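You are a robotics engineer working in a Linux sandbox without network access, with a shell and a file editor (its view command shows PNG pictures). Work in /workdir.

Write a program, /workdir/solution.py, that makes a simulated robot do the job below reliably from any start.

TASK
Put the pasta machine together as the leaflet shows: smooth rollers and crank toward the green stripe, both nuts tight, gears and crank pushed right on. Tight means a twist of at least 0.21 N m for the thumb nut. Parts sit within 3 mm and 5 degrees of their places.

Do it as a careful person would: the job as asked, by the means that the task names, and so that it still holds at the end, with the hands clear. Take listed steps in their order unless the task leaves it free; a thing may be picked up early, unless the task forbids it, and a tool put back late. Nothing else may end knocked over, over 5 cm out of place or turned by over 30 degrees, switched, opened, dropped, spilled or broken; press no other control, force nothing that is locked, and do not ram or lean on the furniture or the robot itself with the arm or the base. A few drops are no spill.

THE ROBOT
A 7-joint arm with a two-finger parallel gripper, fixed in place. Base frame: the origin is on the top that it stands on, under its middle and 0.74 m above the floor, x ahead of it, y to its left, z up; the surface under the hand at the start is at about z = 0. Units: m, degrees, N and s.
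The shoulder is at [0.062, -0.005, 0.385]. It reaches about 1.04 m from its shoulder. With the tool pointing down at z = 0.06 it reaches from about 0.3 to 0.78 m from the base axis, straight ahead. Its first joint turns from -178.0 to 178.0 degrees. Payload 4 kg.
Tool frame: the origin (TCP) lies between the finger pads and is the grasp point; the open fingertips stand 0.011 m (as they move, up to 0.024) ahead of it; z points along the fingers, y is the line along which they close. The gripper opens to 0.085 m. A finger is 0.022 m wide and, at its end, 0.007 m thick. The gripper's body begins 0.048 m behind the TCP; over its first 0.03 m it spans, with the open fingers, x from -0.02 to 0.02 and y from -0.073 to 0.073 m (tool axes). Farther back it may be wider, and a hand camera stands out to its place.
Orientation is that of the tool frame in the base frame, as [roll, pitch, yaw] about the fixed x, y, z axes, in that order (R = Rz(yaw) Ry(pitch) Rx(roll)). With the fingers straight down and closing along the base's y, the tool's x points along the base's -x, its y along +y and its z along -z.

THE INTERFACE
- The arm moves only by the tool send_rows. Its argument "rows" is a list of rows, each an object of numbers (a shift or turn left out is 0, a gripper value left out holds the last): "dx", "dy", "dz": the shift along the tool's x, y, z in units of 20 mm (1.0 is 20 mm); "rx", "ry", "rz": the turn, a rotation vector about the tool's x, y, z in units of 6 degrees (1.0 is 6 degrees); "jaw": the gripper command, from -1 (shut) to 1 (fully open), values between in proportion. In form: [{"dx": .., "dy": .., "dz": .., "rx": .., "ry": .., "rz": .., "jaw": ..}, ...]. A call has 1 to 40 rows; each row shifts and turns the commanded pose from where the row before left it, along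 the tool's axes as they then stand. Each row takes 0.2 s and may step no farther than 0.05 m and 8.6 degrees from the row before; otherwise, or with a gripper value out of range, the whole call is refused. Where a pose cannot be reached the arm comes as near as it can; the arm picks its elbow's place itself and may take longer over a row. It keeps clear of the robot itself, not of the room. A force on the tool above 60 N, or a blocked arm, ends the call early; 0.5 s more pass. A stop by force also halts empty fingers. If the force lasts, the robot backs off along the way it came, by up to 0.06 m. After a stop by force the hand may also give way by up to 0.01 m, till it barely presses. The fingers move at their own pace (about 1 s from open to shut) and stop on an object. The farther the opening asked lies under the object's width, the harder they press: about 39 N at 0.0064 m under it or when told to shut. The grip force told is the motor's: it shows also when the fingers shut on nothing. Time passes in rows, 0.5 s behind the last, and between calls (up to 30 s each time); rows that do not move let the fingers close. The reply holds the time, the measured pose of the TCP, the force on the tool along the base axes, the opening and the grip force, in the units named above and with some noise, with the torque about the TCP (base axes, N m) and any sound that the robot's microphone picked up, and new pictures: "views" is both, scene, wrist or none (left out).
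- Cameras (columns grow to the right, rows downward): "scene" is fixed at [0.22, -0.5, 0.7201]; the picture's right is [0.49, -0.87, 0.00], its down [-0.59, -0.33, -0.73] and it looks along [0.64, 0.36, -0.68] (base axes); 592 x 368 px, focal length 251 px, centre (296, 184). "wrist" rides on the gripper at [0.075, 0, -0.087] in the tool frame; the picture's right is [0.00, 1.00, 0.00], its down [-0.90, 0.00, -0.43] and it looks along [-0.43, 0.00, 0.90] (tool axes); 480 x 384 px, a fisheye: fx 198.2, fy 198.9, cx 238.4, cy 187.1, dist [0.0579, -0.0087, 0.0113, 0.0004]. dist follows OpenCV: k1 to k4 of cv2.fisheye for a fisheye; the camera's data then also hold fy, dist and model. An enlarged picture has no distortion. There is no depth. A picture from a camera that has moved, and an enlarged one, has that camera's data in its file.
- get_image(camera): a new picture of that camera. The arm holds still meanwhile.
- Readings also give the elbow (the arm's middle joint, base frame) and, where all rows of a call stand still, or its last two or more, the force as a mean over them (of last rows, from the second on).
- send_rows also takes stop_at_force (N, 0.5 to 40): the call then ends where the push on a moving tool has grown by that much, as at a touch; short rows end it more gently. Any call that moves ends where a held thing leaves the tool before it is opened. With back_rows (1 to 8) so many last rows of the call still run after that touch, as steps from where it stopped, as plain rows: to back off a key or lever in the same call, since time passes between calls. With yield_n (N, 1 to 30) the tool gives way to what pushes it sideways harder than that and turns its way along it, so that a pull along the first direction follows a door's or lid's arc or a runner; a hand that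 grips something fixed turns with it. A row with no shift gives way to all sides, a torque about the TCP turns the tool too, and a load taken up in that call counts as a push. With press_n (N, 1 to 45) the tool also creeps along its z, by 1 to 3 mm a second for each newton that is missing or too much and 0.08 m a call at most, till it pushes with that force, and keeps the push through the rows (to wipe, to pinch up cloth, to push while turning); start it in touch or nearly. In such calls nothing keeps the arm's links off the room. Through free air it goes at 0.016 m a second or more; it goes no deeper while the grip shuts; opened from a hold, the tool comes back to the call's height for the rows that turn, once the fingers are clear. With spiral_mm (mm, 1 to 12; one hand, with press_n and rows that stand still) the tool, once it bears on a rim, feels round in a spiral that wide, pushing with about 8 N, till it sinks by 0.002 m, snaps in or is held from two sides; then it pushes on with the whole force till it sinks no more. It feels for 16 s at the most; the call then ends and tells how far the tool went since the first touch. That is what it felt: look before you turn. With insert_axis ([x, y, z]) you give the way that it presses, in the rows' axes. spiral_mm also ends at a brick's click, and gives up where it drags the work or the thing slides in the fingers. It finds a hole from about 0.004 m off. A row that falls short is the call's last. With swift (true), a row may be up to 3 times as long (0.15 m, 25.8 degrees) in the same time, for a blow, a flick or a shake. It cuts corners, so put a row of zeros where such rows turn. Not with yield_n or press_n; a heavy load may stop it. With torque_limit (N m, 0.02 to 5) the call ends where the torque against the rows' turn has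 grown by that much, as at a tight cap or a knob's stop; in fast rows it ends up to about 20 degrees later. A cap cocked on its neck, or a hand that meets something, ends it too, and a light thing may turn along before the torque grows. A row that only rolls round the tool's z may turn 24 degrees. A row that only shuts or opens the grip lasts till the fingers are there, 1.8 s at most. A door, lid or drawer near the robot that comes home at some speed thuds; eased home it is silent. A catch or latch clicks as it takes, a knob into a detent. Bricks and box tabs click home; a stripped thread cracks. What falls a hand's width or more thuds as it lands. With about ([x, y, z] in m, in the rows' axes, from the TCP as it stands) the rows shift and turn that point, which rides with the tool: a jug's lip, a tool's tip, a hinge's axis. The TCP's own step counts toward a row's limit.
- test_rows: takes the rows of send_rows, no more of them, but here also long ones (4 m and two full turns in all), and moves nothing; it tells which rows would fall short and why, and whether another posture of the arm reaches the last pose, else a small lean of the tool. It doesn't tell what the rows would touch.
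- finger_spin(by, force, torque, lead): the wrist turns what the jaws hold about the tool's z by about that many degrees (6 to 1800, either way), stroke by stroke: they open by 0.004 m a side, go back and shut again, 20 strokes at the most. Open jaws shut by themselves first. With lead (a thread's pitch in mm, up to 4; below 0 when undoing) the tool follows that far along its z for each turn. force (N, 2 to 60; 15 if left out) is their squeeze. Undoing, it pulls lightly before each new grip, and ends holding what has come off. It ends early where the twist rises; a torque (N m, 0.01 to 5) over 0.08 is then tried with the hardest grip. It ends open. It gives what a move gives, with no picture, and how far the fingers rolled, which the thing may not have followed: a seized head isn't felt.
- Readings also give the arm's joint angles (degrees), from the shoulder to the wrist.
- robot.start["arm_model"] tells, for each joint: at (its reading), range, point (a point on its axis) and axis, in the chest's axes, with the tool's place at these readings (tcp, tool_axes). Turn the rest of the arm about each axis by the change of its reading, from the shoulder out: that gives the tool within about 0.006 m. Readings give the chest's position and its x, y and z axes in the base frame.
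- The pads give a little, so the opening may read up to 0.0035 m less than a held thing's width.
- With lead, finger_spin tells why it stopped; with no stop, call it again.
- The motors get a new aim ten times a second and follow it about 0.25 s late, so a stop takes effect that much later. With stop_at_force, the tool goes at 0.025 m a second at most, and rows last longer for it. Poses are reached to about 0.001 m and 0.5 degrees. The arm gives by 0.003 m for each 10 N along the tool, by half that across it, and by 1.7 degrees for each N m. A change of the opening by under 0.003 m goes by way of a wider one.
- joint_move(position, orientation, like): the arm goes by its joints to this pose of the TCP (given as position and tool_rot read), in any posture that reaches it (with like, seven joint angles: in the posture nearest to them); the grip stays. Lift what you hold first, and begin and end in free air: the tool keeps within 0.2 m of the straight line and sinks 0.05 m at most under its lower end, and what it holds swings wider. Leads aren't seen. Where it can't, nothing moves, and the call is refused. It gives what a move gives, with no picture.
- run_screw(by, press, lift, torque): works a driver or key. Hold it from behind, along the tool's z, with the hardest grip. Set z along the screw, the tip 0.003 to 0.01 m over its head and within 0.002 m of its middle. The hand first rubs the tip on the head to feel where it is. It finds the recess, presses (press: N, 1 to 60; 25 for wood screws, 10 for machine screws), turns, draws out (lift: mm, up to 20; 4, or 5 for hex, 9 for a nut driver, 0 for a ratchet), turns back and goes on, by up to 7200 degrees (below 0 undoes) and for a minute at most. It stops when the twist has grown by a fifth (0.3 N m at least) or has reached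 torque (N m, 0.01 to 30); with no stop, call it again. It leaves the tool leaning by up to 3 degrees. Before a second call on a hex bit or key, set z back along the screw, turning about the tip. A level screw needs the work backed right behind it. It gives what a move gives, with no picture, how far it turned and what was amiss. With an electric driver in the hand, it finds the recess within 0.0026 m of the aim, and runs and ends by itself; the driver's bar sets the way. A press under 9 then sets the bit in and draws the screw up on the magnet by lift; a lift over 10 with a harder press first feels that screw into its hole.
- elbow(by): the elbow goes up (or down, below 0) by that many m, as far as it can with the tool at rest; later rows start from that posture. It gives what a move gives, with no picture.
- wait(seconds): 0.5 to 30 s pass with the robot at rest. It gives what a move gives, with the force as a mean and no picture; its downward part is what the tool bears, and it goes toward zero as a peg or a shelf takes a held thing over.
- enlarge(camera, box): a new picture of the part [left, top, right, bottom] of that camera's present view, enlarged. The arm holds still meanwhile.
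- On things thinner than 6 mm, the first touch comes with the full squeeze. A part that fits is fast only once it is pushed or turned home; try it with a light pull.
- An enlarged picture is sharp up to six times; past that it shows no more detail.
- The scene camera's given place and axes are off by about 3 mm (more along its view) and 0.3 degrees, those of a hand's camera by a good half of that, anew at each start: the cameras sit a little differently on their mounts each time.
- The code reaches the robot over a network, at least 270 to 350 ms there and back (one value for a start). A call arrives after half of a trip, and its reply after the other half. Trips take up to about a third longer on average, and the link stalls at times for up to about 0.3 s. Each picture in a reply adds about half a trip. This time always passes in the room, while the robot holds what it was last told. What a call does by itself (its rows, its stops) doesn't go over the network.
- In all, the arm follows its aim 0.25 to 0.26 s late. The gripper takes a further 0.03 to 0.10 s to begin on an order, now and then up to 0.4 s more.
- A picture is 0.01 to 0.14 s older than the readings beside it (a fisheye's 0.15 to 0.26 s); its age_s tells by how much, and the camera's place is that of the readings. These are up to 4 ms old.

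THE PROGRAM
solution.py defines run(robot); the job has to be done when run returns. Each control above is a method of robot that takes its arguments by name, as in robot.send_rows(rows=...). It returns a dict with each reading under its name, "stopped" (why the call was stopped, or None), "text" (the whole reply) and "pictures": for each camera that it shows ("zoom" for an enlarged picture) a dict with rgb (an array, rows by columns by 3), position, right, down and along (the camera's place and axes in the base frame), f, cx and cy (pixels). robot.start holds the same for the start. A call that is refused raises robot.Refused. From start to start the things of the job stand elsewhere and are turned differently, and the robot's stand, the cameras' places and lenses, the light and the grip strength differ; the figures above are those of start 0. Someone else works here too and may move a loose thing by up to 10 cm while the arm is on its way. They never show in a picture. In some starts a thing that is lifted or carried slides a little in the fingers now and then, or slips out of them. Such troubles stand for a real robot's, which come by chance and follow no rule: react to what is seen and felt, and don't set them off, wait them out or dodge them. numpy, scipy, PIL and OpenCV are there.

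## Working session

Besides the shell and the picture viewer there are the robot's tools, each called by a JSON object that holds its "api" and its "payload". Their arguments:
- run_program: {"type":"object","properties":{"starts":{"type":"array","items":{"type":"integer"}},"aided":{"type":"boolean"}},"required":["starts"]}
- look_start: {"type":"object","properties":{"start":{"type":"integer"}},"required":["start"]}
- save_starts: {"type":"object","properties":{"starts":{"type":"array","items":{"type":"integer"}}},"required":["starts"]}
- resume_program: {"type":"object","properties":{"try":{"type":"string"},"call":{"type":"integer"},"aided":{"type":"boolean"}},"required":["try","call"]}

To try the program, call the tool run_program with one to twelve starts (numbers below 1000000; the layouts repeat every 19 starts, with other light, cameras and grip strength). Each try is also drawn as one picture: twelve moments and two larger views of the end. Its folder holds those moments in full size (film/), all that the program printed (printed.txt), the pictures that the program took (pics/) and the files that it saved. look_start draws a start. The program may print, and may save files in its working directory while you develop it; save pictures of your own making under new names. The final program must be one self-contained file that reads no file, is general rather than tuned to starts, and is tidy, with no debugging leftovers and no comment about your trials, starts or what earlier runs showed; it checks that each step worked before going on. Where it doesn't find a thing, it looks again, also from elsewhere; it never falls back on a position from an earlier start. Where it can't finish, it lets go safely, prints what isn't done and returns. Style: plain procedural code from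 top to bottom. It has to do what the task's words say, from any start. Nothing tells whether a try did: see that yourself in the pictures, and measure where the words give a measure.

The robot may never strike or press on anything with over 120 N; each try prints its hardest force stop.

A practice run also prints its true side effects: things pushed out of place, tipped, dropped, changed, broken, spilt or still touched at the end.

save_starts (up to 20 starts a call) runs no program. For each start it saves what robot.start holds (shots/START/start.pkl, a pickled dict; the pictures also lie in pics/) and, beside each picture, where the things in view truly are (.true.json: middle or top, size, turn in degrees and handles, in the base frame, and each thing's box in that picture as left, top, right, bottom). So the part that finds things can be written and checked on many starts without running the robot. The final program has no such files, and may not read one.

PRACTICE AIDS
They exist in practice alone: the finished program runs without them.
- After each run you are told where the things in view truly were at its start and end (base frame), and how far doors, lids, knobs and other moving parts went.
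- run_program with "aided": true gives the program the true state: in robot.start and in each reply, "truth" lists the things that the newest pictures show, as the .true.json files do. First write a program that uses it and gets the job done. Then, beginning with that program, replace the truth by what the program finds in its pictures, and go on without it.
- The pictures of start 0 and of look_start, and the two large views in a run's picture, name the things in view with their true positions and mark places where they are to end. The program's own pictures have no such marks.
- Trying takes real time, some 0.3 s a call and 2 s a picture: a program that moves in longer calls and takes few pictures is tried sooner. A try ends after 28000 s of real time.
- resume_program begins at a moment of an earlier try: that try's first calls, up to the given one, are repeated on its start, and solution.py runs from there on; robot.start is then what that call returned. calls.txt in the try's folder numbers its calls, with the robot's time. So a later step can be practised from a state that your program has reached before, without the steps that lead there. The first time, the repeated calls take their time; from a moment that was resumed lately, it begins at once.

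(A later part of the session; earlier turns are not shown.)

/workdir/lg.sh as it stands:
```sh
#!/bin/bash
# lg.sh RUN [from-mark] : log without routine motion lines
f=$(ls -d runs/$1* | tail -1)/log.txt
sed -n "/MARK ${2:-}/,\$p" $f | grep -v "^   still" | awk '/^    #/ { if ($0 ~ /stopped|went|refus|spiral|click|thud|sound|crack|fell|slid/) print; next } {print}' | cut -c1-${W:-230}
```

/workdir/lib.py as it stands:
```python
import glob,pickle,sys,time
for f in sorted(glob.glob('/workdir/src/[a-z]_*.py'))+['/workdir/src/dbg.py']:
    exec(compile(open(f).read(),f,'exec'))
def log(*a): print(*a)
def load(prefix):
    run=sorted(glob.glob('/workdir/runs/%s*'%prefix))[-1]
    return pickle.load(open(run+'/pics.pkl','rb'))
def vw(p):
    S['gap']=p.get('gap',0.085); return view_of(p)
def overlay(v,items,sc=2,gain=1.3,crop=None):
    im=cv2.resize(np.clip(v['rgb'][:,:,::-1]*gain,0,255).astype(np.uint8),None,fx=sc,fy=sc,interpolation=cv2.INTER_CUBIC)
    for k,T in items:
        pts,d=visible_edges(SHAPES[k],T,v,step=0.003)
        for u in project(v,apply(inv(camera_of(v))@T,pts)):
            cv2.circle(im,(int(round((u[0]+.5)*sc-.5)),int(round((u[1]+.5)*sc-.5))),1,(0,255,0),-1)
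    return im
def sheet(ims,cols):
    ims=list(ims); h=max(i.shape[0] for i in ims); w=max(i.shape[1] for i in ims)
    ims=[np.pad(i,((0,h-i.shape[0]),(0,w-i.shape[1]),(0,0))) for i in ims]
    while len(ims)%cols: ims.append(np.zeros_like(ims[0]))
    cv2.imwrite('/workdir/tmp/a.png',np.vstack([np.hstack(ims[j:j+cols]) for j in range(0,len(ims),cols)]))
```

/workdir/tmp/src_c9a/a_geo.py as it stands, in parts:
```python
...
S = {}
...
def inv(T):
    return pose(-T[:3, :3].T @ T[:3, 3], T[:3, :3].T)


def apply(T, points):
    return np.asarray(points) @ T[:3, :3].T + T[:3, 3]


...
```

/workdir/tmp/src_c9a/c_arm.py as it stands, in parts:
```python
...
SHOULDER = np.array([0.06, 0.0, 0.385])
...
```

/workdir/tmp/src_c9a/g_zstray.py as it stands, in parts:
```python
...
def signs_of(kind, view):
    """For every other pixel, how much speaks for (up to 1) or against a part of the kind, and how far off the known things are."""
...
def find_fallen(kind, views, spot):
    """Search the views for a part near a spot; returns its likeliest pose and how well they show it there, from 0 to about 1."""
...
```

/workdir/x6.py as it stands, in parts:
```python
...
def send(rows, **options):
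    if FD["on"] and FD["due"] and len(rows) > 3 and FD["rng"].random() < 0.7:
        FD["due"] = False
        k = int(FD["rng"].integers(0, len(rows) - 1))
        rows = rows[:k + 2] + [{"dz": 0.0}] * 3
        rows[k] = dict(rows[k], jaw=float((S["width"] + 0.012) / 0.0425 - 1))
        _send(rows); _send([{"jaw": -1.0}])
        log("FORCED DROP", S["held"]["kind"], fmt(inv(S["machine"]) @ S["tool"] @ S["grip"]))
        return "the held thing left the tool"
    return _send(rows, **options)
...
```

{"api": "run_program", "payload": {"starts": [112,113,114,115,116,117,118,119,120,122,124,127], "aided": true}}

```text
start 112: the program ran to its end; ended at 2347 s after 874 calls; force stops 0; side effects: none; picture: runs/031_start112/film.png
truly, at the start (base frame, m): side frame middle [0.36, 0.05, 0.062], turned 41.0 degrees; bearing bar middle [0.359, -0.129, 0.011], turned 138.0 degrees; side frame middle [0.59, 0.262, 0.062], turned 44.0 degrees; bearing bar middle [0.711, 0.309, 0.011], turned 38.0 degrees; pasta chute middle [0.267, -0.039, 0.031], turned 92.0 degrees; smooth roller middle [0.488, -0.247, 0.012], turned -50.0 degrees; roller gear middle [0.602, -0.098, 0.007], turned -108.0 degrees; smooth roller middle [0.389, -0.168, 0.012], turned -44.0 degrees; roller gear middle [0.683, -0.077, 0.007], turned 31.0 degrees; grooved roller middle [0.899, 0.196, 0.012], turned -44.0 degrees; roller gear middle [0.714, -0.007, 0.007], turned 46.0 degrees; grooved roller middle [0.825, 0.232, 0.012], turned -28.0 degrees; roller gear middle [0.781, 0.025, 0.007], turned 30.0 degrees; tie bar middle [0.619, 0.018, 0.005], turned 43.0 degrees; roller crank middle [0.802, 0.358, 0.01], turned 40.0 degrees; thumb nut middle [0.496, -0.062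, 0.007], turned 71.0 degrees
truly, at the end (base frame, m): side frame middle [0.598, 0.151, 0.072], turned 44.0 degrees; bearing bar middle [0.484, 0.04, 0.132], turned 45.0 degrees; side frame middle [0.484, 0.04, 0.072], turned 45.0 degrees; bearing bar middle [0.598, 0.152, 0.132], turned -136.0 degrees; pasta chute middle [0.541, 0.096, 0.041], turned 45.0 degrees; smooth roller middle [0.557, 0.08, 0.115], turned 134.0 degrees; roller gear middle [0.505, -0.005, 0.114], turned 134.0 degrees; smooth roller middle [0.574, 0.062, 0.115], turned -46.0 degrees; roller gear middle [0.488, 0.013, 0.114], turned 134.0 degrees; grooved roller middle [0.509, 0.129, 0.115], turned 134.0 degrees; roller gear middle [0.458, 0.045, 0.114], turned -46.0 degrees; grooved roller middle [0.526, 0.112, 0.115], turned -46.0 degrees; roller gear middle [0.441, 0.063, 0.114], turned 135.0 degrees; tie bar middle [0.541, 0.096, 0.148], turned 45.0 degrees; roller crank middle [0.664, 0.148, 0.078], turned -104.0 degrees; thumb nut middle [0.484, 0.039, 0.166], turned -69.0 degrees
done

start 113: the program did not end by itself; ended at 1435 s after 582 calls; force stops 0; side effects: none; picture: runs/031_start113/film.png
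truly, at the start (base frame, m): side frame middle [0.37, 0.057, 0.062], turned 46.0 degrees; bearing bar middle [0.346, -0.031, 0.011], turned 65.0 degrees; side frame middle [0.652, 0.24, 0.062], turned 48.0 degrees; bearing bar middle [0.662, 0.291, 0.011], turned 43.0 degrees; pasta chute middle [0.191, -0.095, 0.031], turned 89.0 degrees; smooth roller middle [0.464, -0.225, 0.012], turned -45.0 degrees; roller gear middle [0.565, -0.128, 0.007], turned 32.0 degrees; smooth roller middle [0.427, -0.19, 0.012], turned -44.0 degrees; roller gear middle [0.481, -0.05, 0.007], turned 17.0 degrees; grooved roller middle [0.907, 0.178, 0.012], turned -40.0 degrees; roller gear middle [0.706, -0.048, 0.007], turned 47.0 degrees; grooved roller middle [0.834, 0.244, 0.012], turned -32.0 degrees; roller gear middle [0.725, 0.038, 0.007], turned 134.0 degrees; tie bar middle [0.606, -0.008, 0.005], turned 54.0 degrees; roller crank middle [0.745, 0.336, 0.01], turned 14.0 degrees; thumb nut middle [0.441, -0.104, 0.007], turned 54.0 degrees
truly, at the end (base frame, m): side frame middle [0.485, 0.039, 0.072], turned -133.0 degrees; bearing bar middle [0.485, 0.04, 0.132], turned 47.0 degrees; side frame middle [0.598, 0.152, 0.072], turned 45.0 degrees; bearing bar middle [0.598, 0.152, 0.132], turned 46.0 degrees; pasta chute middle [0.542, 0.096, 0.041], turned -135.0 degrees; smooth roller middle [0.558, 0.081, 0.115], turned -45.0 degrees; smooth roller middle [0.575, 0.063, 0.115], turned 135.0 degrees; grooved roller middle [0.508, 0.127, 0.115], turned 135.0 degrees; roller gear middle [0.417, -0.198, 0.007], turned 92.0 degrees; grooved roller middle [0.525, 0.111, 0.115], turned 135.0 degrees; roller gear middle [0.725, 0.038, 0.007], turned 134.0 degrees;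 tie bar middle [0.542, 0.096, 0.148], turned -135.0 degrees; roller crank middle [0.745, 0.336, 0.01], turned 14.0 degrees; thumb nut middle [0.484, 0.039, 0.166], turned -104.0 degrees; thumb nut middle [0.597, 0.152, 0.166], turned -116.0 degrees

start 114: the simulator could not run this start; take another

start 115: the program ran to its end; ended at 6339 s after 2121 calls; force stops 0; side effects: pm roller0 on the floor; pm gear0 on the floor; pm gear1 on the floor; pm gear2 on the floor; picture: runs/031_start115/film.png
truly, at the start (base frame, m): side frame middle [0.362, -0.025, 0.062], turned 40.0 degrees; bearing bar middle [0.223, -0.021, 0.011], turned 34.0 degrees; side frame middle [0.542, 0.233, 0.062], turned 39.0 degrees; bearing bar middle [0.557, 0.366, 0.011], turned 98.0 degrees; pasta chute middle [0.172, -0.173, 0.031], turned -97.0 degrees; smooth roller middle [0.398, -0.271, 0.012], turned -49.0 degrees; roller gear middle [0.562, -0.117, 0.007], turned -143.0 degrees; smooth roller middle [0.402, -0.166, 0.012], turned -40.0 degrees; roller gear middle [0.606, -0.063, 0.007], turned 18.0 degrees; grooved roller middle [0.813, 0.134, 0.012], turned -39.0 degrees; roller gear middle [0.667, 0.123, 0.007], turned 18.0 degrees; grooved roller middle [0.732, 0.257, 0.012], turned -49.0 degrees; roller gear middle [0.629, 0.006, 0.007], turned -108.0 degrees; tie bar middle [0.565, 0.038, 0.005], turned 50.0 degrees; roller crank middle [0.696, 0.33, 0.01], turned 45.0 degrees; thumb nut middle [0.329, -0.145, 0.007], turned 50.0 degrees
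truly, at the end (base frame, m): side frame middle [0.414, 0.04, 0.072], turned 46.0 degrees; bearing bar middle [0.413, 0.04, 0.132], turned -134.0 degrees; side frame middle [0.527, 0.152, 0.072], turned -135.0 degrees; bearing bar middle [0.527, 0.152, 0.132], turned 45.0 degrees; pasta chute middle [0.471, 0.096, 0.041], turned 45.0 degrees; smooth roller middle [0.717, -0.304, -0.728], turned 63.0 degrees; smooth roller middle [0.504, 0.063, 0.115], turned -45.0 degrees; grooved roller middle [0.437, 0.128, 0.115], turned -46.0 degrees; grooved roller middle [0.455, 0.111, 0.115], turned -45.0 degrees; roller gear middle [0.437, -0.004, 0.114], turned -46.0 degrees; tie bar middle [0.469, 0.095, 0.148], turned 45.0 degrees; roller crank middle [0.696, 0.33, 0.01], turned 45.0 degrees; thumb nut middle [0.414, 0.039, 0.166], turned -110.0 degrees; thumb nut middle [0.527, 0.152, 0.166], turned -48.0 degrees; leaflet middle [0.285, 0.337, 0.133], turned 47.0 degrees; machine foot middle [0.47, 0.096, 0.085], turned 45.0 degrees
mishap roller2 a smooth roller was not found
mishap roller2 a smooth roller was not found
TROUBLE roller2 Trouble('a smooth roller was not found')
mishap gear1 a gear was not found
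doubt gear2
mishap gear2 a gear was not found
TROUBLE gear2 Trouble('a gear was not found')
mishap gear3 a gear was not found
mishap gear3 a gear was not found
TROUBLE gear3 Trouble('a gear was not found')
TROUBLE gear4 TimeoutError()

start 116: the program ran to its end; ended at 4849 s after 1753 calls; force stops 0; side effects: pm gear2 on the floor; picture: runs/031_start116/film.png
truly, at the start (base frame, m): side frame middle [0.354, 0.046, 0.062], turned 38.0 degrees; bearing bar middle [0.311, 0.005, 0.011], turned 38.0 degrees; side frame middle [0.612, 0.26, 0.062], turned 34.0 degrees; bearing bar middle [0.641, 0.349, 0.011], turned 67.0 degrees; pasta chute middle [0.286, -0.161, 0.031], turned -153.0 degrees; smooth roller middle [0.494, -0.214, 0.012], turned -40.0 degrees; roller gear middle [0.518, -0.073, 0.007], turned 50.0 degrees; smooth roller middle [0.409, -0.208, 0.012], turned -43.0 degrees; roller gear middle [0.638, -0.107, 0.007], turned 55.0 degrees; grooved roller middle [0.885, 0.175, 0.012], turned -43.0 degrees; roller gear middle [0.656, -0.047, 0.007], turned 53.0 degrees; grooved roller middle [0.83, 0.25, 0.012], turned -64.0 degrees; roller gear middle [0.742, 0.099, 0.007], turned -104.0 degrees; tie bar middle [0.645, -0.001, 0.005], turned 45.0 degrees; roller crank middle [0.769, 0.357, 0.01], turned 41.0 degrees; thumb nut middle [0.458, -0.045, 0.007], turned 60.0 degrees
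truly, at the end (base frame, m): side frame middle [0.484, 0.039, 0.072], turned 45.0 degrees; bearing bar middle [0.484, 0.039, 0.132], turned -135.0 degrees; side frame middle [0.598, 0.151, 0.072], turned -137.0 degrees; pasta chute middle [0.54, 0.095, 0.041], turned -135.0 degrees; smooth roller middle [0.573, 0.061, 0.115], turned -46.0 degrees; roller gear middle [0.505, -0.006, 0.114], turned -46.0 degrees; smooth roller middle [0.556, 0.079, 0.115], turned -46.0 degrees; roller gear middle [0.488, 0.012, 0.114], turned -45.0 degrees; grooved roller middle [0.509, 0.129, 0.115], turned -45.0 degrees; grooved roller middle [0.526, 0.111, 0.115], turned 134.0 degrees; roller gear middle [0.457, 0.043, 0.114], turned 135.0 degrees; tie bar middle [0.541, 0.095, 0.144], turned 44.0 degrees; roller crank middle [0.663, 0.148, 0.078], turned -123.0 degrees; thumb nut middle [0.484, 0.039, 0.166], turned -117.0 degrees; thumb nut middle [0.598, 0.152, 0.166], turned 135.0 degrees; machine foot middle [0.541, 0.095, 0.085], turned 45.0 degrees
mishap bar2 a bearing bar was not found
mishap bar2 a bearing bar was not found
TROUBLE bar2 Trouble('a bearing bar was not found')
mishap gear4 it could not be taken
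mishap gear4 it could not be taken
TROUBLE gear4 Trouble('it could not be taken')
TROUBLE final TypeError("'NoneType' object is not subscriptable")

start 117: the simulator could not run this start; take another

start 118: the program ran to its end; ended at 6340 s after 1950 calls; force stops 0; side effects: none; picture: runs/031_start118/film.png
truly, at the start (base frame, m): side frame middle [0.621, -0.271, 0.062], turned 100.0 degrees; bearing bar middle [0.782, -0.307, 0.011], turned 54.0 degrees; side frame middle [0.375, -0.032, 0.062], turned 133.0 degrees; bearing bar middle [0.404, 0.082, 0.011], turned -143.0 degrees; pasta chute middle [0.746, -0.431, 0.031], turned -20.0 degrees; smooth roller middle [0.843, -0.146, 0.012], turned 48.0 degrees; roller gear middle [0.726, -0.016, 0.007], turned 128.0 degrees; smooth roller middle [0.838, -0.249, 0.012], turned 46.0 degrees; roller gear middle [0.712, -0.112, 0.007], turned 58.0 degrees; grooved roller middle [0.512, 0.224, 0.012], turned 44.0 degrees; roller gear middle [0.685, 0.061, 0.007], turned -64.0 degrees; grooved roller middle [0.477, 0.175, 0.012], turned 42.0 degrees; roller gear middle [0.603, 0.072, 0.007], turned 142.0 degrees; tie bar middle [0.902, -0.127, 0.005], turned 131.0 degrees; roller crank middle [0.289, 0.146, 0.01], turned 132.0 degrees; thumb nut middle [0.677, -0.061, 0.007], turned 126.0 degrees
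truly, at the end (base frame, m): side frame middle [0.598, -0.151, 0.072], turned -45.0 degrees; bearing bar middle [0.635, -0.298, 0.008], turned 75.0 degrees; side frame middle [0.484, -0.038, 0.072], turned -45.0 degrees; bearing bar middle [0.398, 0.274, 0.011], turned 44.0 degrees; pasta chute middle [0.54, -0.095, 0.041], turned 135.0 degrees; smooth roller middle [0.576, -0.062, 0.115], turned -135.0 degrees; roller gear middle [0.726, -0.016, 0.007], turned 128.0 degrees; smooth roller middle [0.556, -0.078, 0.115], turned 45.0 degrees; roller gear middle [0.712, -0.112, 0.007], turned 58.0 degrees; grooved roller middle [0.508, -0.128, 0.115], turned 45.0 degrees; roller gear middle [0.685, 0.061, 0.007], turned -64.0 degrees; grooved roller middle [0.525, -0.109, 0.115], turned -135.0 degrees; roller gear middle [0.603, 0.072, 0.007], turned 142.0 degrees; tie bar middle [0.902, -0.127, 0.005], turned 131.0 degrees; roller crank middle [0.289, 0.146, 0.01], turned 132.0 degrees; thumb nut middle [0.677, -0.061, 0.007], turned 126.0 degrees
mishap bar1 it could not be taken
mishap bar1 it could not be taken
TROUBLE bar1 Trouble('it could not be taken')
mishap bar2 it could not be taken
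TROUBLE bar2 TimeoutError()

start 119: the program ran to its end; ended at 3409 s after 1299 calls; force stops 0; side effects: pm gear2 on the floor; picture: runs/031_start119/film.png
truly, at the start (base frame, m): side frame middle [0.376, 0.028, 0.062], turned 45.0 degrees; bearing bar middle [0.408, 0.161, 0.011], turned 159.0 degrees; side frame middle [0.595, 0.251, 0.062], turned 47.0 degrees; bearing bar middle [0.598, 0.334, 0.011], turned 45.0 degrees; pasta chute middle [0.233, -0.143, 0.031], turned 147.0 degrees; smooth roller middle [0.462, -0.264, 0.012], turned -43.0 degrees; roller gear middle [0.563, -0.074, 0.007], turned 26.0 degrees; smooth roller middle [0.461, -0.173, 0.012], turned -40.0 degrees; roller gear middle [0.605, -0.122, 0.007], turned -34.0 degrees; grooved roller middle [0.904, 0.157, 0.012], turned -47.0 degrees; roller gear middle [0.714, -0.007, 0.007], turned -55.0 degrees; grooved roller middle [0.863, 0.207, 0.012], turned -53.0 degrees; roller gear middle [0.784, 0.022, 0.007], turned 71.0 degrees; tie bar middle [0.658, 0.029, 0.005], turned 36.0 degrees; roller crank middle [0.697, 0.382, 0.01], turned 66.0 degrees; thumb nut middle [0.417, -0.066, 0.007], turned 50.0 degrees
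truly, at the end (base frame, m): side frame middle [0.485, 0.039, 0.072], turned 45.0 degrees; bearing bar middle [0.484, 0.039, 0.132], turned -135.0 degrees; side frame middle [0.598, 0.151, 0.072], turned 43.0 degrees; bearing bar middle [0.597, 0.151, 0.132], turned 43.0 degrees; pasta chute middle [0.541, 0.095, 0.041], turned 45.0 degrees; smooth roller middle [0.556, 0.079, 0.115], turned -45.0 degrees; roller gear middle [0.505, -0.006, 0.115], turned -46.0 degrees; smooth roller middle [0.574, 0.061, 0.115], turned -45.0 degrees; roller gear middle [0.489, 0.013, 0.114], turned -45.0 degrees; grooved roller middle [0.509, 0.129, 0.115], turned 135.0 degrees; grooved roller middle [0.526, 0.111, 0.115], turned 135.0 degrees; roller gear middle [0.458, 0.044, 0.115], turned 135.0 degrees; tie bar middle [0.54, 0.095, 0.148], turned 45.0 degrees; thumb nut middle [0.484, 0.039, 0.166], turned 133.0 degrees; thumb nut middle [0.598, 0.152, 0.166], turned -57.0 degrees; machine foot middle [0.541, 0.095, 0.085], turned 45.0 degrees
mishap gear3 a gear was not found
mishap gear4 a gear was not found
mishap gear4 a gear was not found
TROUBLE gear4 Trouble('the base with its green stripe was not found')
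doubt crank
TROUBLE final TypeError("'NoneType' object is not subscriptable")

start 120: the simulator could not run this start; take another

start 122: the program ran to its end; ended at 6338 s after 2208 calls; force stops 0; side effects: none; picture: runs/031_start122/film.png
truly, at the start (base frame, m): side frame middle [0.595, -0.283, 0.062], turned 131.0 degrees; bearing bar middle [0.78, -0.308, 0.011], turned -104.0 degrees; side frame middle [0.387, -0.003, 0.062], turned 149.0 degrees; bearing bar middle [0.311, -0.06, 0.011], turned -137.0 degrees; pasta chute middle [0.672, -0.407, 0.031], turned -31.0 degrees; smooth roller middle [0.883, -0.123, 0.012], turned 42.0 degrees; roller gear middle [0.744, -0.051, 0.007], turned 158.0 degrees; smooth roller middle [0.832, -0.246, 0.012], turned 50.0 degrees; roller gear middle [0.716, 0.022, 0.007], turned 164.0 degrees; grooved roller middle [0.463, 0.275, 0.012], turned 34.0 degrees; roller gear middle [0.665, 0.066, 0.007], turned -145.0 degrees; grooved roller middle [0.373, 0.197, 0.012], turned 56.0 degrees; roller gear middle [0.562, 0.182, 0.007], turned -135.0 degrees; tie bar middle [0.568, 0.063, 0.005], turned 125.0 degrees; roller crank middle [0.246, 0.119, 0.01], turned 145.0 degrees; thumb nut middle [0.666, -0.182, 0.007], turned 7.0 degrees
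truly, at the end (base frame, m): side frame middle [0.597, -0.151, 0.072], turned -43.0 degrees; bearing bar middle [0.596, -0.152, 0.132], turned -43.0 degrees; side frame middle [0.484, -0.038, 0.072], turned 135.0 degrees; bearing bar middle [0.342, -0.079, 0.011], turned -88.0 degrees; pasta chute middle [0.548, -0.108, 0.074], turned -111.0 degrees; smooth roller middle [0.573, -0.061, 0.115], turned 45.0 degrees; smooth roller middle [0.562, -0.279, 0.012], turned 45.0 degrees; roller gear middle [0.664, -0.341, 0.007], turned 23.0 degrees; grooved roller middle [0.463, 0.275, 0.012], turned 34.0 degrees; roller gear middle [0.665, 0.066, 0.007], turned -145.0 degrees; grooved roller middle [0.508, -0.129, 0.115], turned 45.0 degrees; roller gear middle [0.562, 0.182, 0.007], turned -135.0 degrees; tie bar middle [0.54, -0.095, 0.144], turned 135.0 degrees; roller crank middle [0.246, 0.119, 0.01], turned 145.0 degrees; thumb nut middle [0.597, -0.152, 0.166], turned 150.0 degrees; thumb nut middle [0.484, -0.039, 0.166], turned -120.0 degrees
mishap chute a chute was not found
mishap chute a chute was not found
TROUBLE chute Trouble('a chute was not found')
mishap roller2 it did not go in
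TROUBLE roller2 Trouble('it did not go in')
mishap roller3 it did not go in
mishap roller3 it did not go in
TROUBLE roller3 Trouble('it did not go in')
mishap bar2 a bearing bar was not found
mishap bar2 a bearing bar was not found
TROUBLE bar2 Trouble('a bearing bar was not found')
doubt gear2
TROUBLE gear2 TimeoutError()

start 124: the program ran to its end; ended at 2054 s after 784 calls; force stops 0; side effects: none; picture: runs/031_start124/film.png
truly, at the start (base frame, m): side frame middle [0.356, 0.107, 0.062], turned 51.0 degrees; bearing bar middle [0.351, -0.009, 0.011], turned -126.0 degrees; side frame middle [0.608, 0.319, 0.062], turned 32.0 degrees; bearing bar middle [0.632, 0.391, 0.011], turned 40.0 degrees; pasta chute middle [0.199, 0.095, 0.031], turned -100.0 degrees; smooth roller middle [0.494, -0.185, 0.012], turned -48.0 degrees; roller gear middle [0.598, 0.0, 0.007], turned -95.0 degrees; smooth roller middle [0.45, -0.134, 0.012], turned -52.0 degrees; roller gear middle [0.653, 0.012, 0.007], turned -38.0 degrees; grooved roller middle [0.811, 0.343, 0.012], turned -36.0 degrees; roller gear middle [0.691, 0.055, 0.007], turned 70.0 degrees; grooved roller middle [0.833, 0.213, 0.012], turned -51.0 degrees; roller gear middle [0.743, 0.076, 0.007], turned 135.0 degrees; tie bar middle [0.601, 0.07, 0.005], turned 46.0 degrees; roller crank middle [0.709, 0.487, 0.01], turned 44.0 degrees; thumb nut middle [0.466, -0.016, 0.007], turned 13.0 degrees
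truly, at the end (base frame, m): side frame middle [0.598, 0.222, 0.072], turned 44.0 degrees; bearing bar middle [0.484, 0.111, 0.132], turned 44.0 degrees; side frame middle [0.485, 0.11, 0.072], turned -136.0 degrees; bearing bar middle [0.597, 0.222, 0.132], turned -136.0 degrees; pasta chute middle [0.541, 0.166, 0.041], turned -135.0 degrees; smooth roller middle [0.556, 0.15, 0.115], turned -45.0 degrees; roller gear middle [0.505, 0.064, 0.114], turned -46.0 degrees; smooth roller middle [0.574, 0.132, 0.115], turned -46.0 degrees; roller gear middle [0.488, 0.083, 0.114], turned 135.0 degrees; grooved roller middle [0.508, 0.2, 0.115], turned -46.0 degrees; roller gear middle [0.458, 0.116, 0.114], turned -45.0 degrees; grooved roller middle [0.526, 0.182, 0.115], turned -45.0 degrees; roller gear middle [0.441, 0.134, 0.114], turned -46.0 degrees; tie bar middle [0.541, 0.166, 0.148], turned 44.0 degrees; roller crank middle [0.663, 0.219, 0.078], turned -125.0 degrees; thumb nut middle [0.484, 0.11, 0.166], turned -150.0 degrees
done

start 127: the program ran to its end; ended at 3446 s after 1211 calls; force stops 0; side effects: pm gear0 on the floor; picture: runs/031_start127/film.png
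truly, at the start (base frame, m): side frame middle [0.624, 0.069, 0.062], turned -178.0 degrees; bearing bar middle [0.707, 0.151, 0.011], turned 176.0 degrees; side frame middle [0.271, 0.082, 0.062], turned -178.0 degrees; bearing bar middle [0.501, -0.033, 0.011], turned 113.0 degrees; pasta chute middle [0.806, -0.028, 0.031], turned -57.0 degrees; smooth roller middle [0.753, 0.311, 0.012], turned 94.0 degrees; roller gear middle [0.522, 0.314, 0.007], turned 170.0 degrees; smooth roller middle [0.716, 0.25, 0.012], turned 92.0 degrees; roller gear middle [0.588, 0.3, 0.007], turned -177.0 degrees; grooved roller middle [0.133, 0.306, 0.012], turned 90.0 degrees; roller gear middle [0.442, 0.277, 0.007], turned -179.0 degrees; grooved roller middle [0.19, 0.245, 0.012], turned 92.0 degrees; roller gear middle [0.357, 0.288, 0.007], turned 176.0 degrees; tie bar middle [0.467, 0.233, 0.005], turned 178.0 degrees; roller crank middle [0.182, 0.1, 0.01], turned 179.0 degrees; thumb nut middle [0.621, 0.17, 0.007], turned 99.0 degrees
truly, at the end (base frame, m): side frame middle [0.53, 0.115, 0.072], turned -1.0 degrees; bearing bar middle [0.371, 0.116, 0.132], turned -2.0 degrees; side frame middle [0.371, 0.116, 0.072], turned 178.0 degrees; bearing bar middle [0.53, 0.115, 0.132], turned -1.0 degrees; pasta chute middle [0.45, 0.114, 0.041], turned 0.0 degrees; smooth roller middle [0.451, 0.137, 0.115], turned 90.0 degrees; smooth roller middle [0.452, 0.163, 0.115], turned 89.0 degrees; roller gear middle [0.548, 0.162, 0.114], turned 90.0 degrees; grooved roller middle [0.45, 0.068, 0.115], turned 89.0 degrees; roller gear middle [0.545, 0.093, 0.114], turned -90.0 degrees; grooved roller middle [0.45, 0.093, 0.115], turned 90.0 degrees; roller gear middle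 [0.544, 0.067, 0.114], turned 89.0 degrees; tie bar middle [0.45, 0.116, 0.148], turned -180.0 degrees; roller crank middle [0.326, 0.164, 0.078], turned 13.0 degrees; thumb nut middle [0.53, 0.115, 0.166], turned -79.0 degrees; thumb nut middle [0.37, 0.115, 0.166], turned -38.0 degrees
mishap gear2 a gear was not found
mishap gear2 a gear was not found
TROUBLE gear2 Trouble('a gear was not found')
TROUBLE final TypeError("'NoneType' object is not subscriptable")
```

```bash
cd /workdir; for s in 112 113 115 116 118 119 122 124 127; do echo "-- $s"; grep -h "MARK\|FORCED\|  FOUND\|TROUBLE\|MISHAP T" runs/031_start$s/log.txt 2>/dev/null | awk '/MARK/{m=$3" r"$7; next} {if(m!=""){print "["m"]"; m=""}; print}' | sed 's/FORCED DROP/DROP/; s/  FOUND/ F/; s/MISHAP Trouble/M/' | sed -E 's/(\.[0-9])//g' | cut -c1-60 | awk '{printf "%s ", $0} END{print ""}' | sed 's/\[/\n[/g' | cut -c1-330; done
```

```text
-- 112

[frame1 r109] DROP frame (-101 47 199 | -1 1 178)  F frame True (-147 74 14 | -179 -86 157)  F frame True (-511 -170 14 | -177 -87 27) 
[roller2 r795] DROP smooth (-210 -93 143 | -23 -15 -97)  F smooth False (-230 -93 0 | 0 0 72) 
[roller3 r1017]  F grooved False (298 -108 0 | 0 0 17) 
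[roller4 r1176]  F grooved False (132 43 0 | 0 0 85) 
[nut1 r1508]  F nut False (-143 -81 0 | 0 0 -35) 
[gear3 r2605] DROP gear (9 -197 56 | -27 7 28)  F gear False (-12 -152 0 | 0 0 -129) 
[crank r3036] DROP crank (247 -47 31 | -3 -0 -88)  F crank False (299 2 0 | 0 0 -99)  F crank False (-208 -142 0 | 0 0 -51) 
-- 113

[frame1 r119] DROP frame (-110 50 199 | -0 0 0)  F frame False (-129 71 0 | 0 0 179) 
[chute r367] DROP chute (-406 24 123 | -0 -0 33)  F chute False (-387 59 0 | 0 0 -142) 
[roller1 r554] DROP smooth (-37 -70 175 | -2 1 155)  F smooth False (-94 -175 0 | 0 0 175) 
[roller4 r813] DROP grooved (-0 37 147 | 45 0 180)  F grooved True (-1 11 126 | 0 -0 178) 
[gear2 r1537] DROP gear (-168 -159 59 | -80 64 92)  F wheel False (-174 -150 0 | 0 0 -38) 
[gear3 r1745] DROP wheel (-145 -48 152 | 0 0 -167) 
-- 115

[frame1 r117] DROP frame (-144 -10 201 | -0 0 175)  F frame True (-183 -28 14 | 3 -84 -179) 
[chute r456] DROP chute (-406 8 124 | 0 0 31)  F chute False (-399 19 0 | 0 0 39) 
[roller2 r704] DROP smooth (-57 -63 210 | -42 -3 -17) M('a smooth roller was not found') None M('a smooth roller was not found') None TROUBLE Trouble('a smooth roller was not found') 
[nut2 r3055] DROP nut (149 -69 160 | -0 -0 0)  F nut False (148 -62 0 | 0 0 109) 
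[gear1 r3326] M('a gear was not found') None 
[gear2 r4170] M('a gear was not found') None TROUBLE Trouble('a gear was not found') 
[gear3 r5964] M('a gear was not found') None M('a gear was not found') None TROUBLE Trouble('a gear was not found') 
[gear4 r8367] TROUBLE Traceback (most recent call last): 
-- 116

[frame1 r96] DROP frame (-128 68 198 | -0 1 174)  F frame False (-153 82 0 | 0 0 -5) 
[chute r375] DROP chute (-320 -31 65 | 5 3 136)  F chute False (-321 -24 0 | 0 0 140) 
[roller2 r553]  F smooth False (-311 -57 0 | 0 0 2) DROP smooth (-204 -47 196 | 26 6 120)  F smooth False (-312 -85 0 | 0 0 114) 
[bar2 r1090] DROP bar (234 93 59 | -0 0 19) M('a bearing bar was not found') None M('a bearing bar was not found') None TROUBLE Trouble('a bearing bar was not found') 
[tie r4964] DROP tie (11 -55 198 | -0 -0 0)  F tie False (9 -184 0 | 0 0 176)  F tie False (7 -186 0 | 0 0 174) 
[gear4 r6022] M('it could not be taken') None M('it could not be taken') None TROUBLE Trouble('it could not be taken') 
[crank r6227] DROP crank (34 -130 104 | -6 0 -76)  F crank True (117 -203 2 | -90 -71 94)  F crank True (115 -203 1 | -89 -71 94)  F crank False (-256 -161 0 | 0 0 0) 
[final r6729] TROUBLE Traceback (most recent call last): 
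-- 118

[frame2 r153] DROP frame (92 10 197 | -0 0 -0)  F frame True (146 -0 25 | 107 -79 75) 
[bar1 r637] DROP bar (-97 -2 200 | -1 0 174)  F bar True (-168 74 21 | -179 0 4)  F bar True (-138 75 22 | 179 0 -176)  F bar True (-166 71 21 | 179 -0 12)  F bar True (-146 74 21 | 180 -0 12)  F bar True (-149 99 21 | -179 0 10)  F bar True (-154 127 20 | 179 -0 9)  F bar True (-181 122 21 | 179 0 9)  F bar True (-154 127 21 | 
[bar2 r7512] M('it could not be taken') None TROUBLE Traceback (most recent call last): 
-- 119

[bar1 r475] DROP bar (39 159 89 | 0 0 106) 
[nut1 r757]  F nut False (-204 -28 0 | 0 0 14)  F nut False (-187 -119 0 | 0 0 99) 
[gear2 r1450] DROP gear (-154 -157 65 | -78 58 86)  F gear False (-123 -148 0 | 0 0 -21) 
[gear3 r1712] DROP gear (-12 -193 59 | -42 16 43) M('a gear was not found') None  F gear False (-133 -129 0 | 0 0 101) 
[gear4 r3314] M('a gear was not found') None M('a gear was not found') None TROUBLE Trouble('the base with its green stripe was not foun 
[crank r4514] DROP crank (-8 -137 175 | -0 -0 149)  F crank False (59 -119 0 | 0 0 -70) 
[final r4977] TROUBLE Traceback (most recent call last): 
-- 122

[chute r220] DROP chute (-19 2 201 | -0 -0 172) M('a chute was not found') None M('a chute was not found') None TROUBLE Trouble('a chute was not found') 
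[roller2 r1619] DROP smooth (1 -31 148 | 55 0 -179)  F smooth False (10 -99 0 | 0 0 4)  F smooth False (55 -86 0 | 0 0 179)  F smooth False (97 -87 0 | 0 0 179) M('it did not go in') smooth  F smooth False (-142 138 0 | 0 0 0)  F smooth False (-143 114 0 | 0 0 -179) TROUBLE Trouble('it did not go in') 
[roller3 r3761] M('it did not go in') grooved  F grooved False (323 -89 0 | 0 0 11) M('it did not go in') grooved  F grooved False (324 -90 0 | 0 0 -168)  F grooved False (248 -67 0 | 0 0 -170) TROUBLE Trouble('it did not go in') 
[bar2 r5229] DROP bar (163 102 161 | 1 3 109)  F bar True (45 47 83 | 100 10 -180) M('a bearing bar was not found') None M('a bearing bar was not found') None TROUBLE Trouble('a bearing bar was not found') 
[nut1 r7642] DROP nut (-129 -46 175 | -0 -0 0)  F nut False (-142 -21 0 | 0 0 45) 
[gear2 r8197] TROUBLE Traceback (most recent call last): 
-- 124

[frame1 r123] DROP frame (-92 19 200 | -0 -0 1)  F frame True (-119 35 14 | -174 -86 179) 
[chute r477] DROP chute (-314 123 122 | -2 -0 -23)  F chute False (-304 125 0 | 0 0 171) 
[roller3 r751] DROP grooved (5 18 225 | -0 -1 -3)  F grooved True (4 21 119 | 0 -10 -0) 
[bar2 r1085] DROP bar (215 84 57 | 0 0 159) 
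[gear1 r1575] DROP wheel (-136 -76 152 | 0 -0 -162)  F gear False (-191 -114 0 | 0 0 -120) 
[gear3 r2516] DROP gear (-135 -150 60 | -86 29 123)  F wheel False (-134 -176 0 | 0 0 9) 
[crank r2966] DROP crank (41 -104 181 | -4 2 -72)  F crank False (2 -142 0 | 0 0 -68) 
-- 127

[frame1 r95] DROP frame (-140 20 199 | 0 0 0)  F frame False (-148 36 0 | 0 0 179) 
[chute r373] DROP chute (-284 81 81 | 1 4 89)  F chute False (-309 100 0 | 0 0 -78) 
[tie r807] DROP tie (-265 86 62 | -0 0 179)  F tie False (-281 97 0 | 0 0 180) 
[gear2 r1372] DROP gear (-94 -186 35 | -54 7 -67) M('a gear was not found') None M('a gear was not found') None TROUBLE Trouble('a gear was not found') 
[gear4 r4362] DROP wheel (-16 -129 123 | -0 -0 -83)  F gear False (-6 -157 0 | 0 0 52) 
[crank r4753] DROP crank (232 52 80 | -0 -0 -90)  F crank False (241 68 0 | 0 0 -108) 
[final r5074] TROUBLE Traceback (most recent call last): 
```

```bash
cd /workdir && tail -8 runs/031_start113/log.txt | cut -c1-180; cat runs/031_start113/printed.txt | tail -5; tail -3 runs/031_start113/calls.txt; ls -la --time-style=full-iso runs/031_start113 | cut -c30-; echo; W=150 ./lg.sh 031_start118 bar1 | grep -v "^    found" | head -40
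```

```text
    found gear (-298.0 -123.2 -0.4 | 11.8 7.0 103.8) share 0.77 merit 0.67
    found gear (-298.0 -122.4 -0.2 | -1.9 -12.2 -138.6) share 0.80 merit 0.72
    #572 t852 (-369.6 -103.4 281.5 | 0.1 -0.0 165.2) F [ 0.1 -0.4 -0.6] M [ 0.   -0.01  0.  ] g85.2/0 q -26 18 18 111 -7 52 77
    #573 t853 (-369.4 -103.4 281.7 | 0.1 -0.0 165.3) F [-0.1 -0.8 -0.8] M [0.01 0.04 0.01] g85.2/0 q -26 18 18 111 -7 52 77
    #575 t854 (-324.4 63.3 280.0 | 0.2 0.0 165.2) F [-0.7 -0.4 -0.2] M [ 0.01  0.01 -0.04] g85.2/0 q -12 -1 12 134 0 46 53
    #577 t856 (-224.7 -141.8 282.1 | 0.1 -0.0 165.3) F [ 0.6 -0.2  0.2] M [-0.01 -0.01 -0.01] g85.2/0 q -14 26 11 97 -6 57 57
    #579 t859 (-412.2 -266.4 278.4 | -0.4 0.1 165.3) F [ 0.3 -0.6  0.4] M [ 0.01 -0.01  0.02] g85.2/0 q -38 37 13 78 -9 66 82
    #581 t860 (-466.5 -75.6 280.9 | 0.2 0.1 164.8) F [-0.4  0.3  0.1] M [-0.    0.03  0.  ] g85.2/0 q -44 15 14 115 -5 50 90
580 1431.2 s enlarge
581 1434.0 s send_rows
582 1434.4 s enlarge

4096 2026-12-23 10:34:21.913414068 +0000 .
4096 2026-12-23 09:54:44.105520853 +0000 ..
2367 1970-01-01 00:00:00.000000000 +0000 calls.txt
4096 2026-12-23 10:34:16.585414307 +0000 film
1770 1970-01-01 00:00:00.000000000 +0000 film.png
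7059 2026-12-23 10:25:27.337438075 +0000 log.txt
2288 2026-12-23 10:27:31.397432504 +0000 pics
   0 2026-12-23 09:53:34.344514181 +0000 printed.txt
5372 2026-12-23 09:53:33.745524013 +0000 solution.py

== MARK bar1 call 227 real 637
plan bar (-320.1 -19.6 0.0 | 0.0 0.0 99.4) ('(-0.0 -4.4 41.7 | 0.0 20.0 -90.0)', '(-80.0 0.0 120.5 | 0.0 0.0 180.0)')
  close bar (-0.3 0.6 0.0 | 0.0 0.0 0.0) 0.96
FORCED DROP bar (-97.9 -2.2 200.6 | -1.4 0.6 174.9)
MISHAP Dropped('it slipped from the fingers') bar
  FOUND bar True (-168.1 74.9 21.7 | -179.9 0.5 4.2)
plan bar (-168.1 74.9 21.7 | -179.9 0.5 4.2) None
stage lay bar 0 None
stage lay None 0 None
stage lay None 0 None
stage nudge30 0 (-195.2 73.0 26.4 | 0.0 -0.0 34.2)
  FOUND bar True (-138.2 75.5 22.1 | 179.7 0.2 -176.7)
plan bar (-138.2 75.5 22.1 | 179.7 0.2 -176.7) None
stage lay bar 0 None
stage lay None 0 None
stage lay None 0 None
stage nudge30 0 (-119.7 85.0 32.7 | 0.0 20.0 93.3)
  FOUND bar True (-166.7 71.9 21.7 | 179.9 -0.0 12.1)
plan bar (-166.7 71.9 21.7 | 179.9 -0.0 12.1) None
stage lay bar 0 None
stage lay None 0 None
stage lay None 0 None
stage nudge30 0 (-193.1 66.2 26.4 | -0.0 -0.0 102.1)
  FOUND bar True (-146.0 74.4 21.9 | 180.0 -0.3 12.4)
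plan bar (-146.0 74.4 21.9 | 180.0 -0.3 12.4) None
stage lay bar 0 None
stage lay None 0 None
stage lay None 0 None
stage nudge30 90 (-136.1 -4.1 28.7 | -0.0 -20.0 -17.6)
  FOUND bar True (-149.5 99.7 21.8 | -179.9 0.0 10.0)
plan bar (-149.5 99.7 21.8 | -179.9 0.0 10.0) None
stage lay bar 0 None
stage lay None 0 None
stage lay None 0 None
stage nudge30 90 (-140.5 24.4 28.7 | 0.0 20.0 130.0)
  FOUND bar True (-154.3 127.6 20.9 | 179.9 -0.4 9.2)
plan bar (-154.3 127.6 20.9 | 179.9 -0.4 9.2) None
stage lay bar 0 None
stage lay None 0 None
stage lay None 0 None
```

```bash
cd /workdir && W=130 ./lg.sh 031_start116 bar2 | head -24; python3 - <<'EOF'
exec(open('lib.py').read())
P=load('031_start116'); names=list(P)
i=[k for k,n in enumerate(names) if 'held_bar' in n or 'close_bar' in n][-1]
print(names[i-2:i+12])
S['mount']=P['info']['mount']; S['machine']=M=P['info']['machine']
for n in names[i:i+3]:
    for t in P[n].get('truth') or []:
        if 'bar' in t['name']: print(n,t['name'],np.round(apply(inv(M),t['centre'])*1000),t.get('tilt'),t['yaw'])
print('shoulder',apply(inv(M),SHOULDER))
sheet([P[n]['rgb'][:,:,::-1] for n in names[i:i+6]],3)
EOF
```

```text
== MARK bar2 call 351 real 1090
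plan bar (249.4 108.5 0.0 | 0.0 0.0 22.0) ('(-0.0 -0.0 39.4 | 0.0 -0.0 90.0)', '(80.0 -0.0 120.5 | 0.0 0.0 0.0)')
  close bar (0.6 0.2 0.0 | 0.0 0.0 0.1) 0.89
FORCED DROP bar (234.2 93.1 59.3 | -0.1 0.0 19.7)
MISHAP Dropped('it slipped from the fingers') bar
    found bar (249.8 110.3 6.8 | 0.2 -88.8 -163.1) share 0.75 merit 0.62
    found bar (249.8 110.3 6.8 | 2.4 88.8 19.5) share 0.75 merit 0.64
    found bar (249.8 110.3 6.8 | 1.2 -88.9 -164.1) share 0.75 merit 0.63
    found bar (249.8 110.3 6.7 | -1.3 88.7 15.8) share 0.74 merit 0.64
    found bar (183.1 230.5 33.0 | -42.8 16.7 64.1) share 0.00 merit 0.00
    found bar (189.1 247.8 10.2 | -11.8 -12.7 84.2) share 0.00 merit 0.00
    found bar (184.5 234.6 32.3 | -40.6 0.0 79.0) share 0.00 merit 0.00
    found bar (170.2 244.9 33.0 | -42.8 16.7 -115.9) share 0.00 merit 0.00
   moved bar [(np.float64(0.4978431463241577), '(648.4 364.0 0.0 | 0.0 0.0 59.8)')]
    found bar (249.7 110.2 7.6 | -168.6 -89.7 5.7) share 0.68 merit 0.68
    found bar (249.7 110.2 7.6 | -161.2 -89.7 -1.6) share 0.68 merit 0.68
    found bar (249.7 110.2 7.5 | 95.9 89.9 113.1) share 0.69 merit 0.64
    found bar (249.7 110.2 7.6 | -163.5 -89.6 0.7) share 0.68 merit 0.68
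    found bar (233.2 282.5 10.3 | 13.4 35.1 -173.1) share 0.00 merit 0.00
    found bar (226.1 283.9 1.7 | -0.2 -21.0 -171.5) share 0.00 merit 0.00
    found bar (226.6 282.2 8.2 | 11.0 0.0 179.1) share 0.00 merit 0.00
    found bar (215.5 290.8 10.3 | 13.4 35.1 6.9) share 0.00 merit 0.00
    found bar (249.8 110.0 6.7 | -11.8 -89.4 -151.0) share 0.66 merit 0.63
    found bar (249.8 110.0 6.7 | -10.0 -89.4 -152.8) share 0.66 merit 0.64
['370_survey', '371_again', '372_close_bar', '373_again', '374_round', '375_round', '376_round', '377_round', '378_round', '379_round', '380_round', '381_round', '382_round', '383_round']
shoulder [-0.4066  0.2708  0.385 ]
```

View /workdir/tmp/a.png

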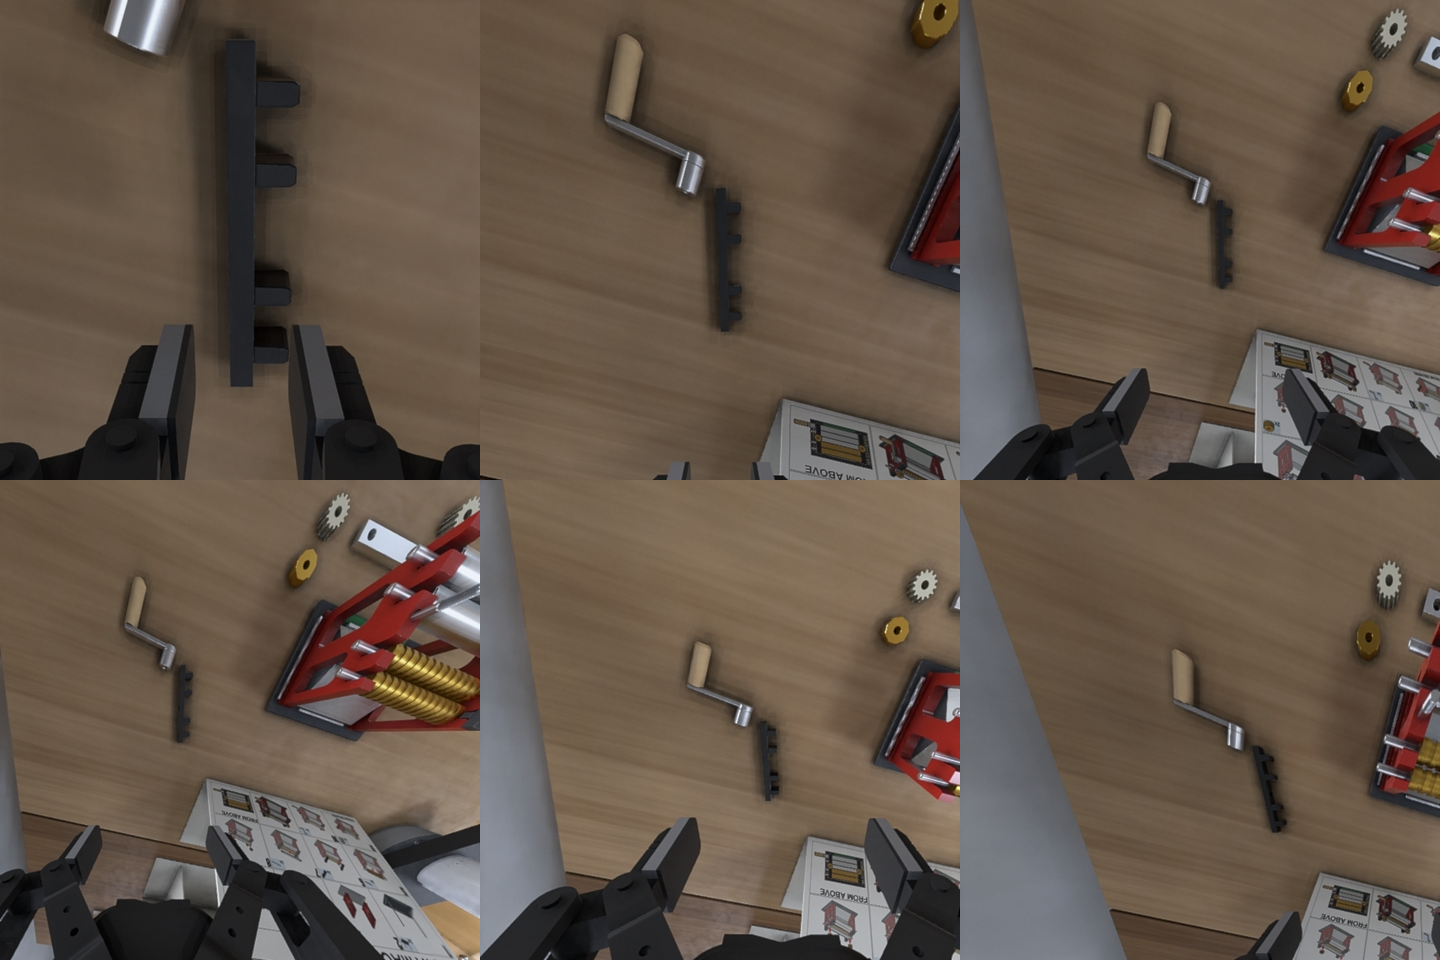

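```bash
cd /workdir && free -m; cat /sys/fs/cgroup/memory.max /sys/fs/cgroup/memory.events /sys/fs/cgroup/memory.peak 2>/dev/null; nproc; cat > tmp/t2.py <<'EOF'
exec(open('lib.py').read())
import resource
P=load('031_start116'); names=list(P)
S['mount']=P['info']['mount']; S['machine']=S['table']=M=P['info']['machine']; S['wood']=P['info']['wood']; S['held']=None
r=[n for n in names if '379_'<=n<='383_z' and 'round' in n]
S['parts']=P[r[0]]['parts']
views=[vw(P[n]) for n in r]
ims=[P[n]['rgb'][:,:,::-1] for n in r[:3]]
for v in views[:3]:
    s,d=signs_of('bar',v); ims.append(cv2.resize(np.dstack([((s+1)*127).astype(np.uint8)]*3),(480,480)))
sheet(ims,3)
del P
t=time.time(); print(find_fallen('bar',views,apply(M,(0.25,0.11,0.01)))[1],time.time()-t)
EOF
python3 tmp/t2.py
```

```text
               total        used        free      shared  buff/cache   available
Mem:            3984         398        3007          13         825        3585
Swap:              0           0           0
2
    found bar (241.5 282.7 3.6 | -4.5 22.3 80.5) share 0.00 merit 0.00
    found bar (241.3 287.1 2.7 | 0.0 0.0 81.4) share 0.00 merit 0.00
    found bar (242.1 287.0 2.7 | -4.2 0.0 82.3) share 0.00 merit 0.00
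    found bar (241.2 294.3 3.6 | -4.5 22.3 -99.5) share 0.00 merit 0.00
0.0 12.29791259765625
```

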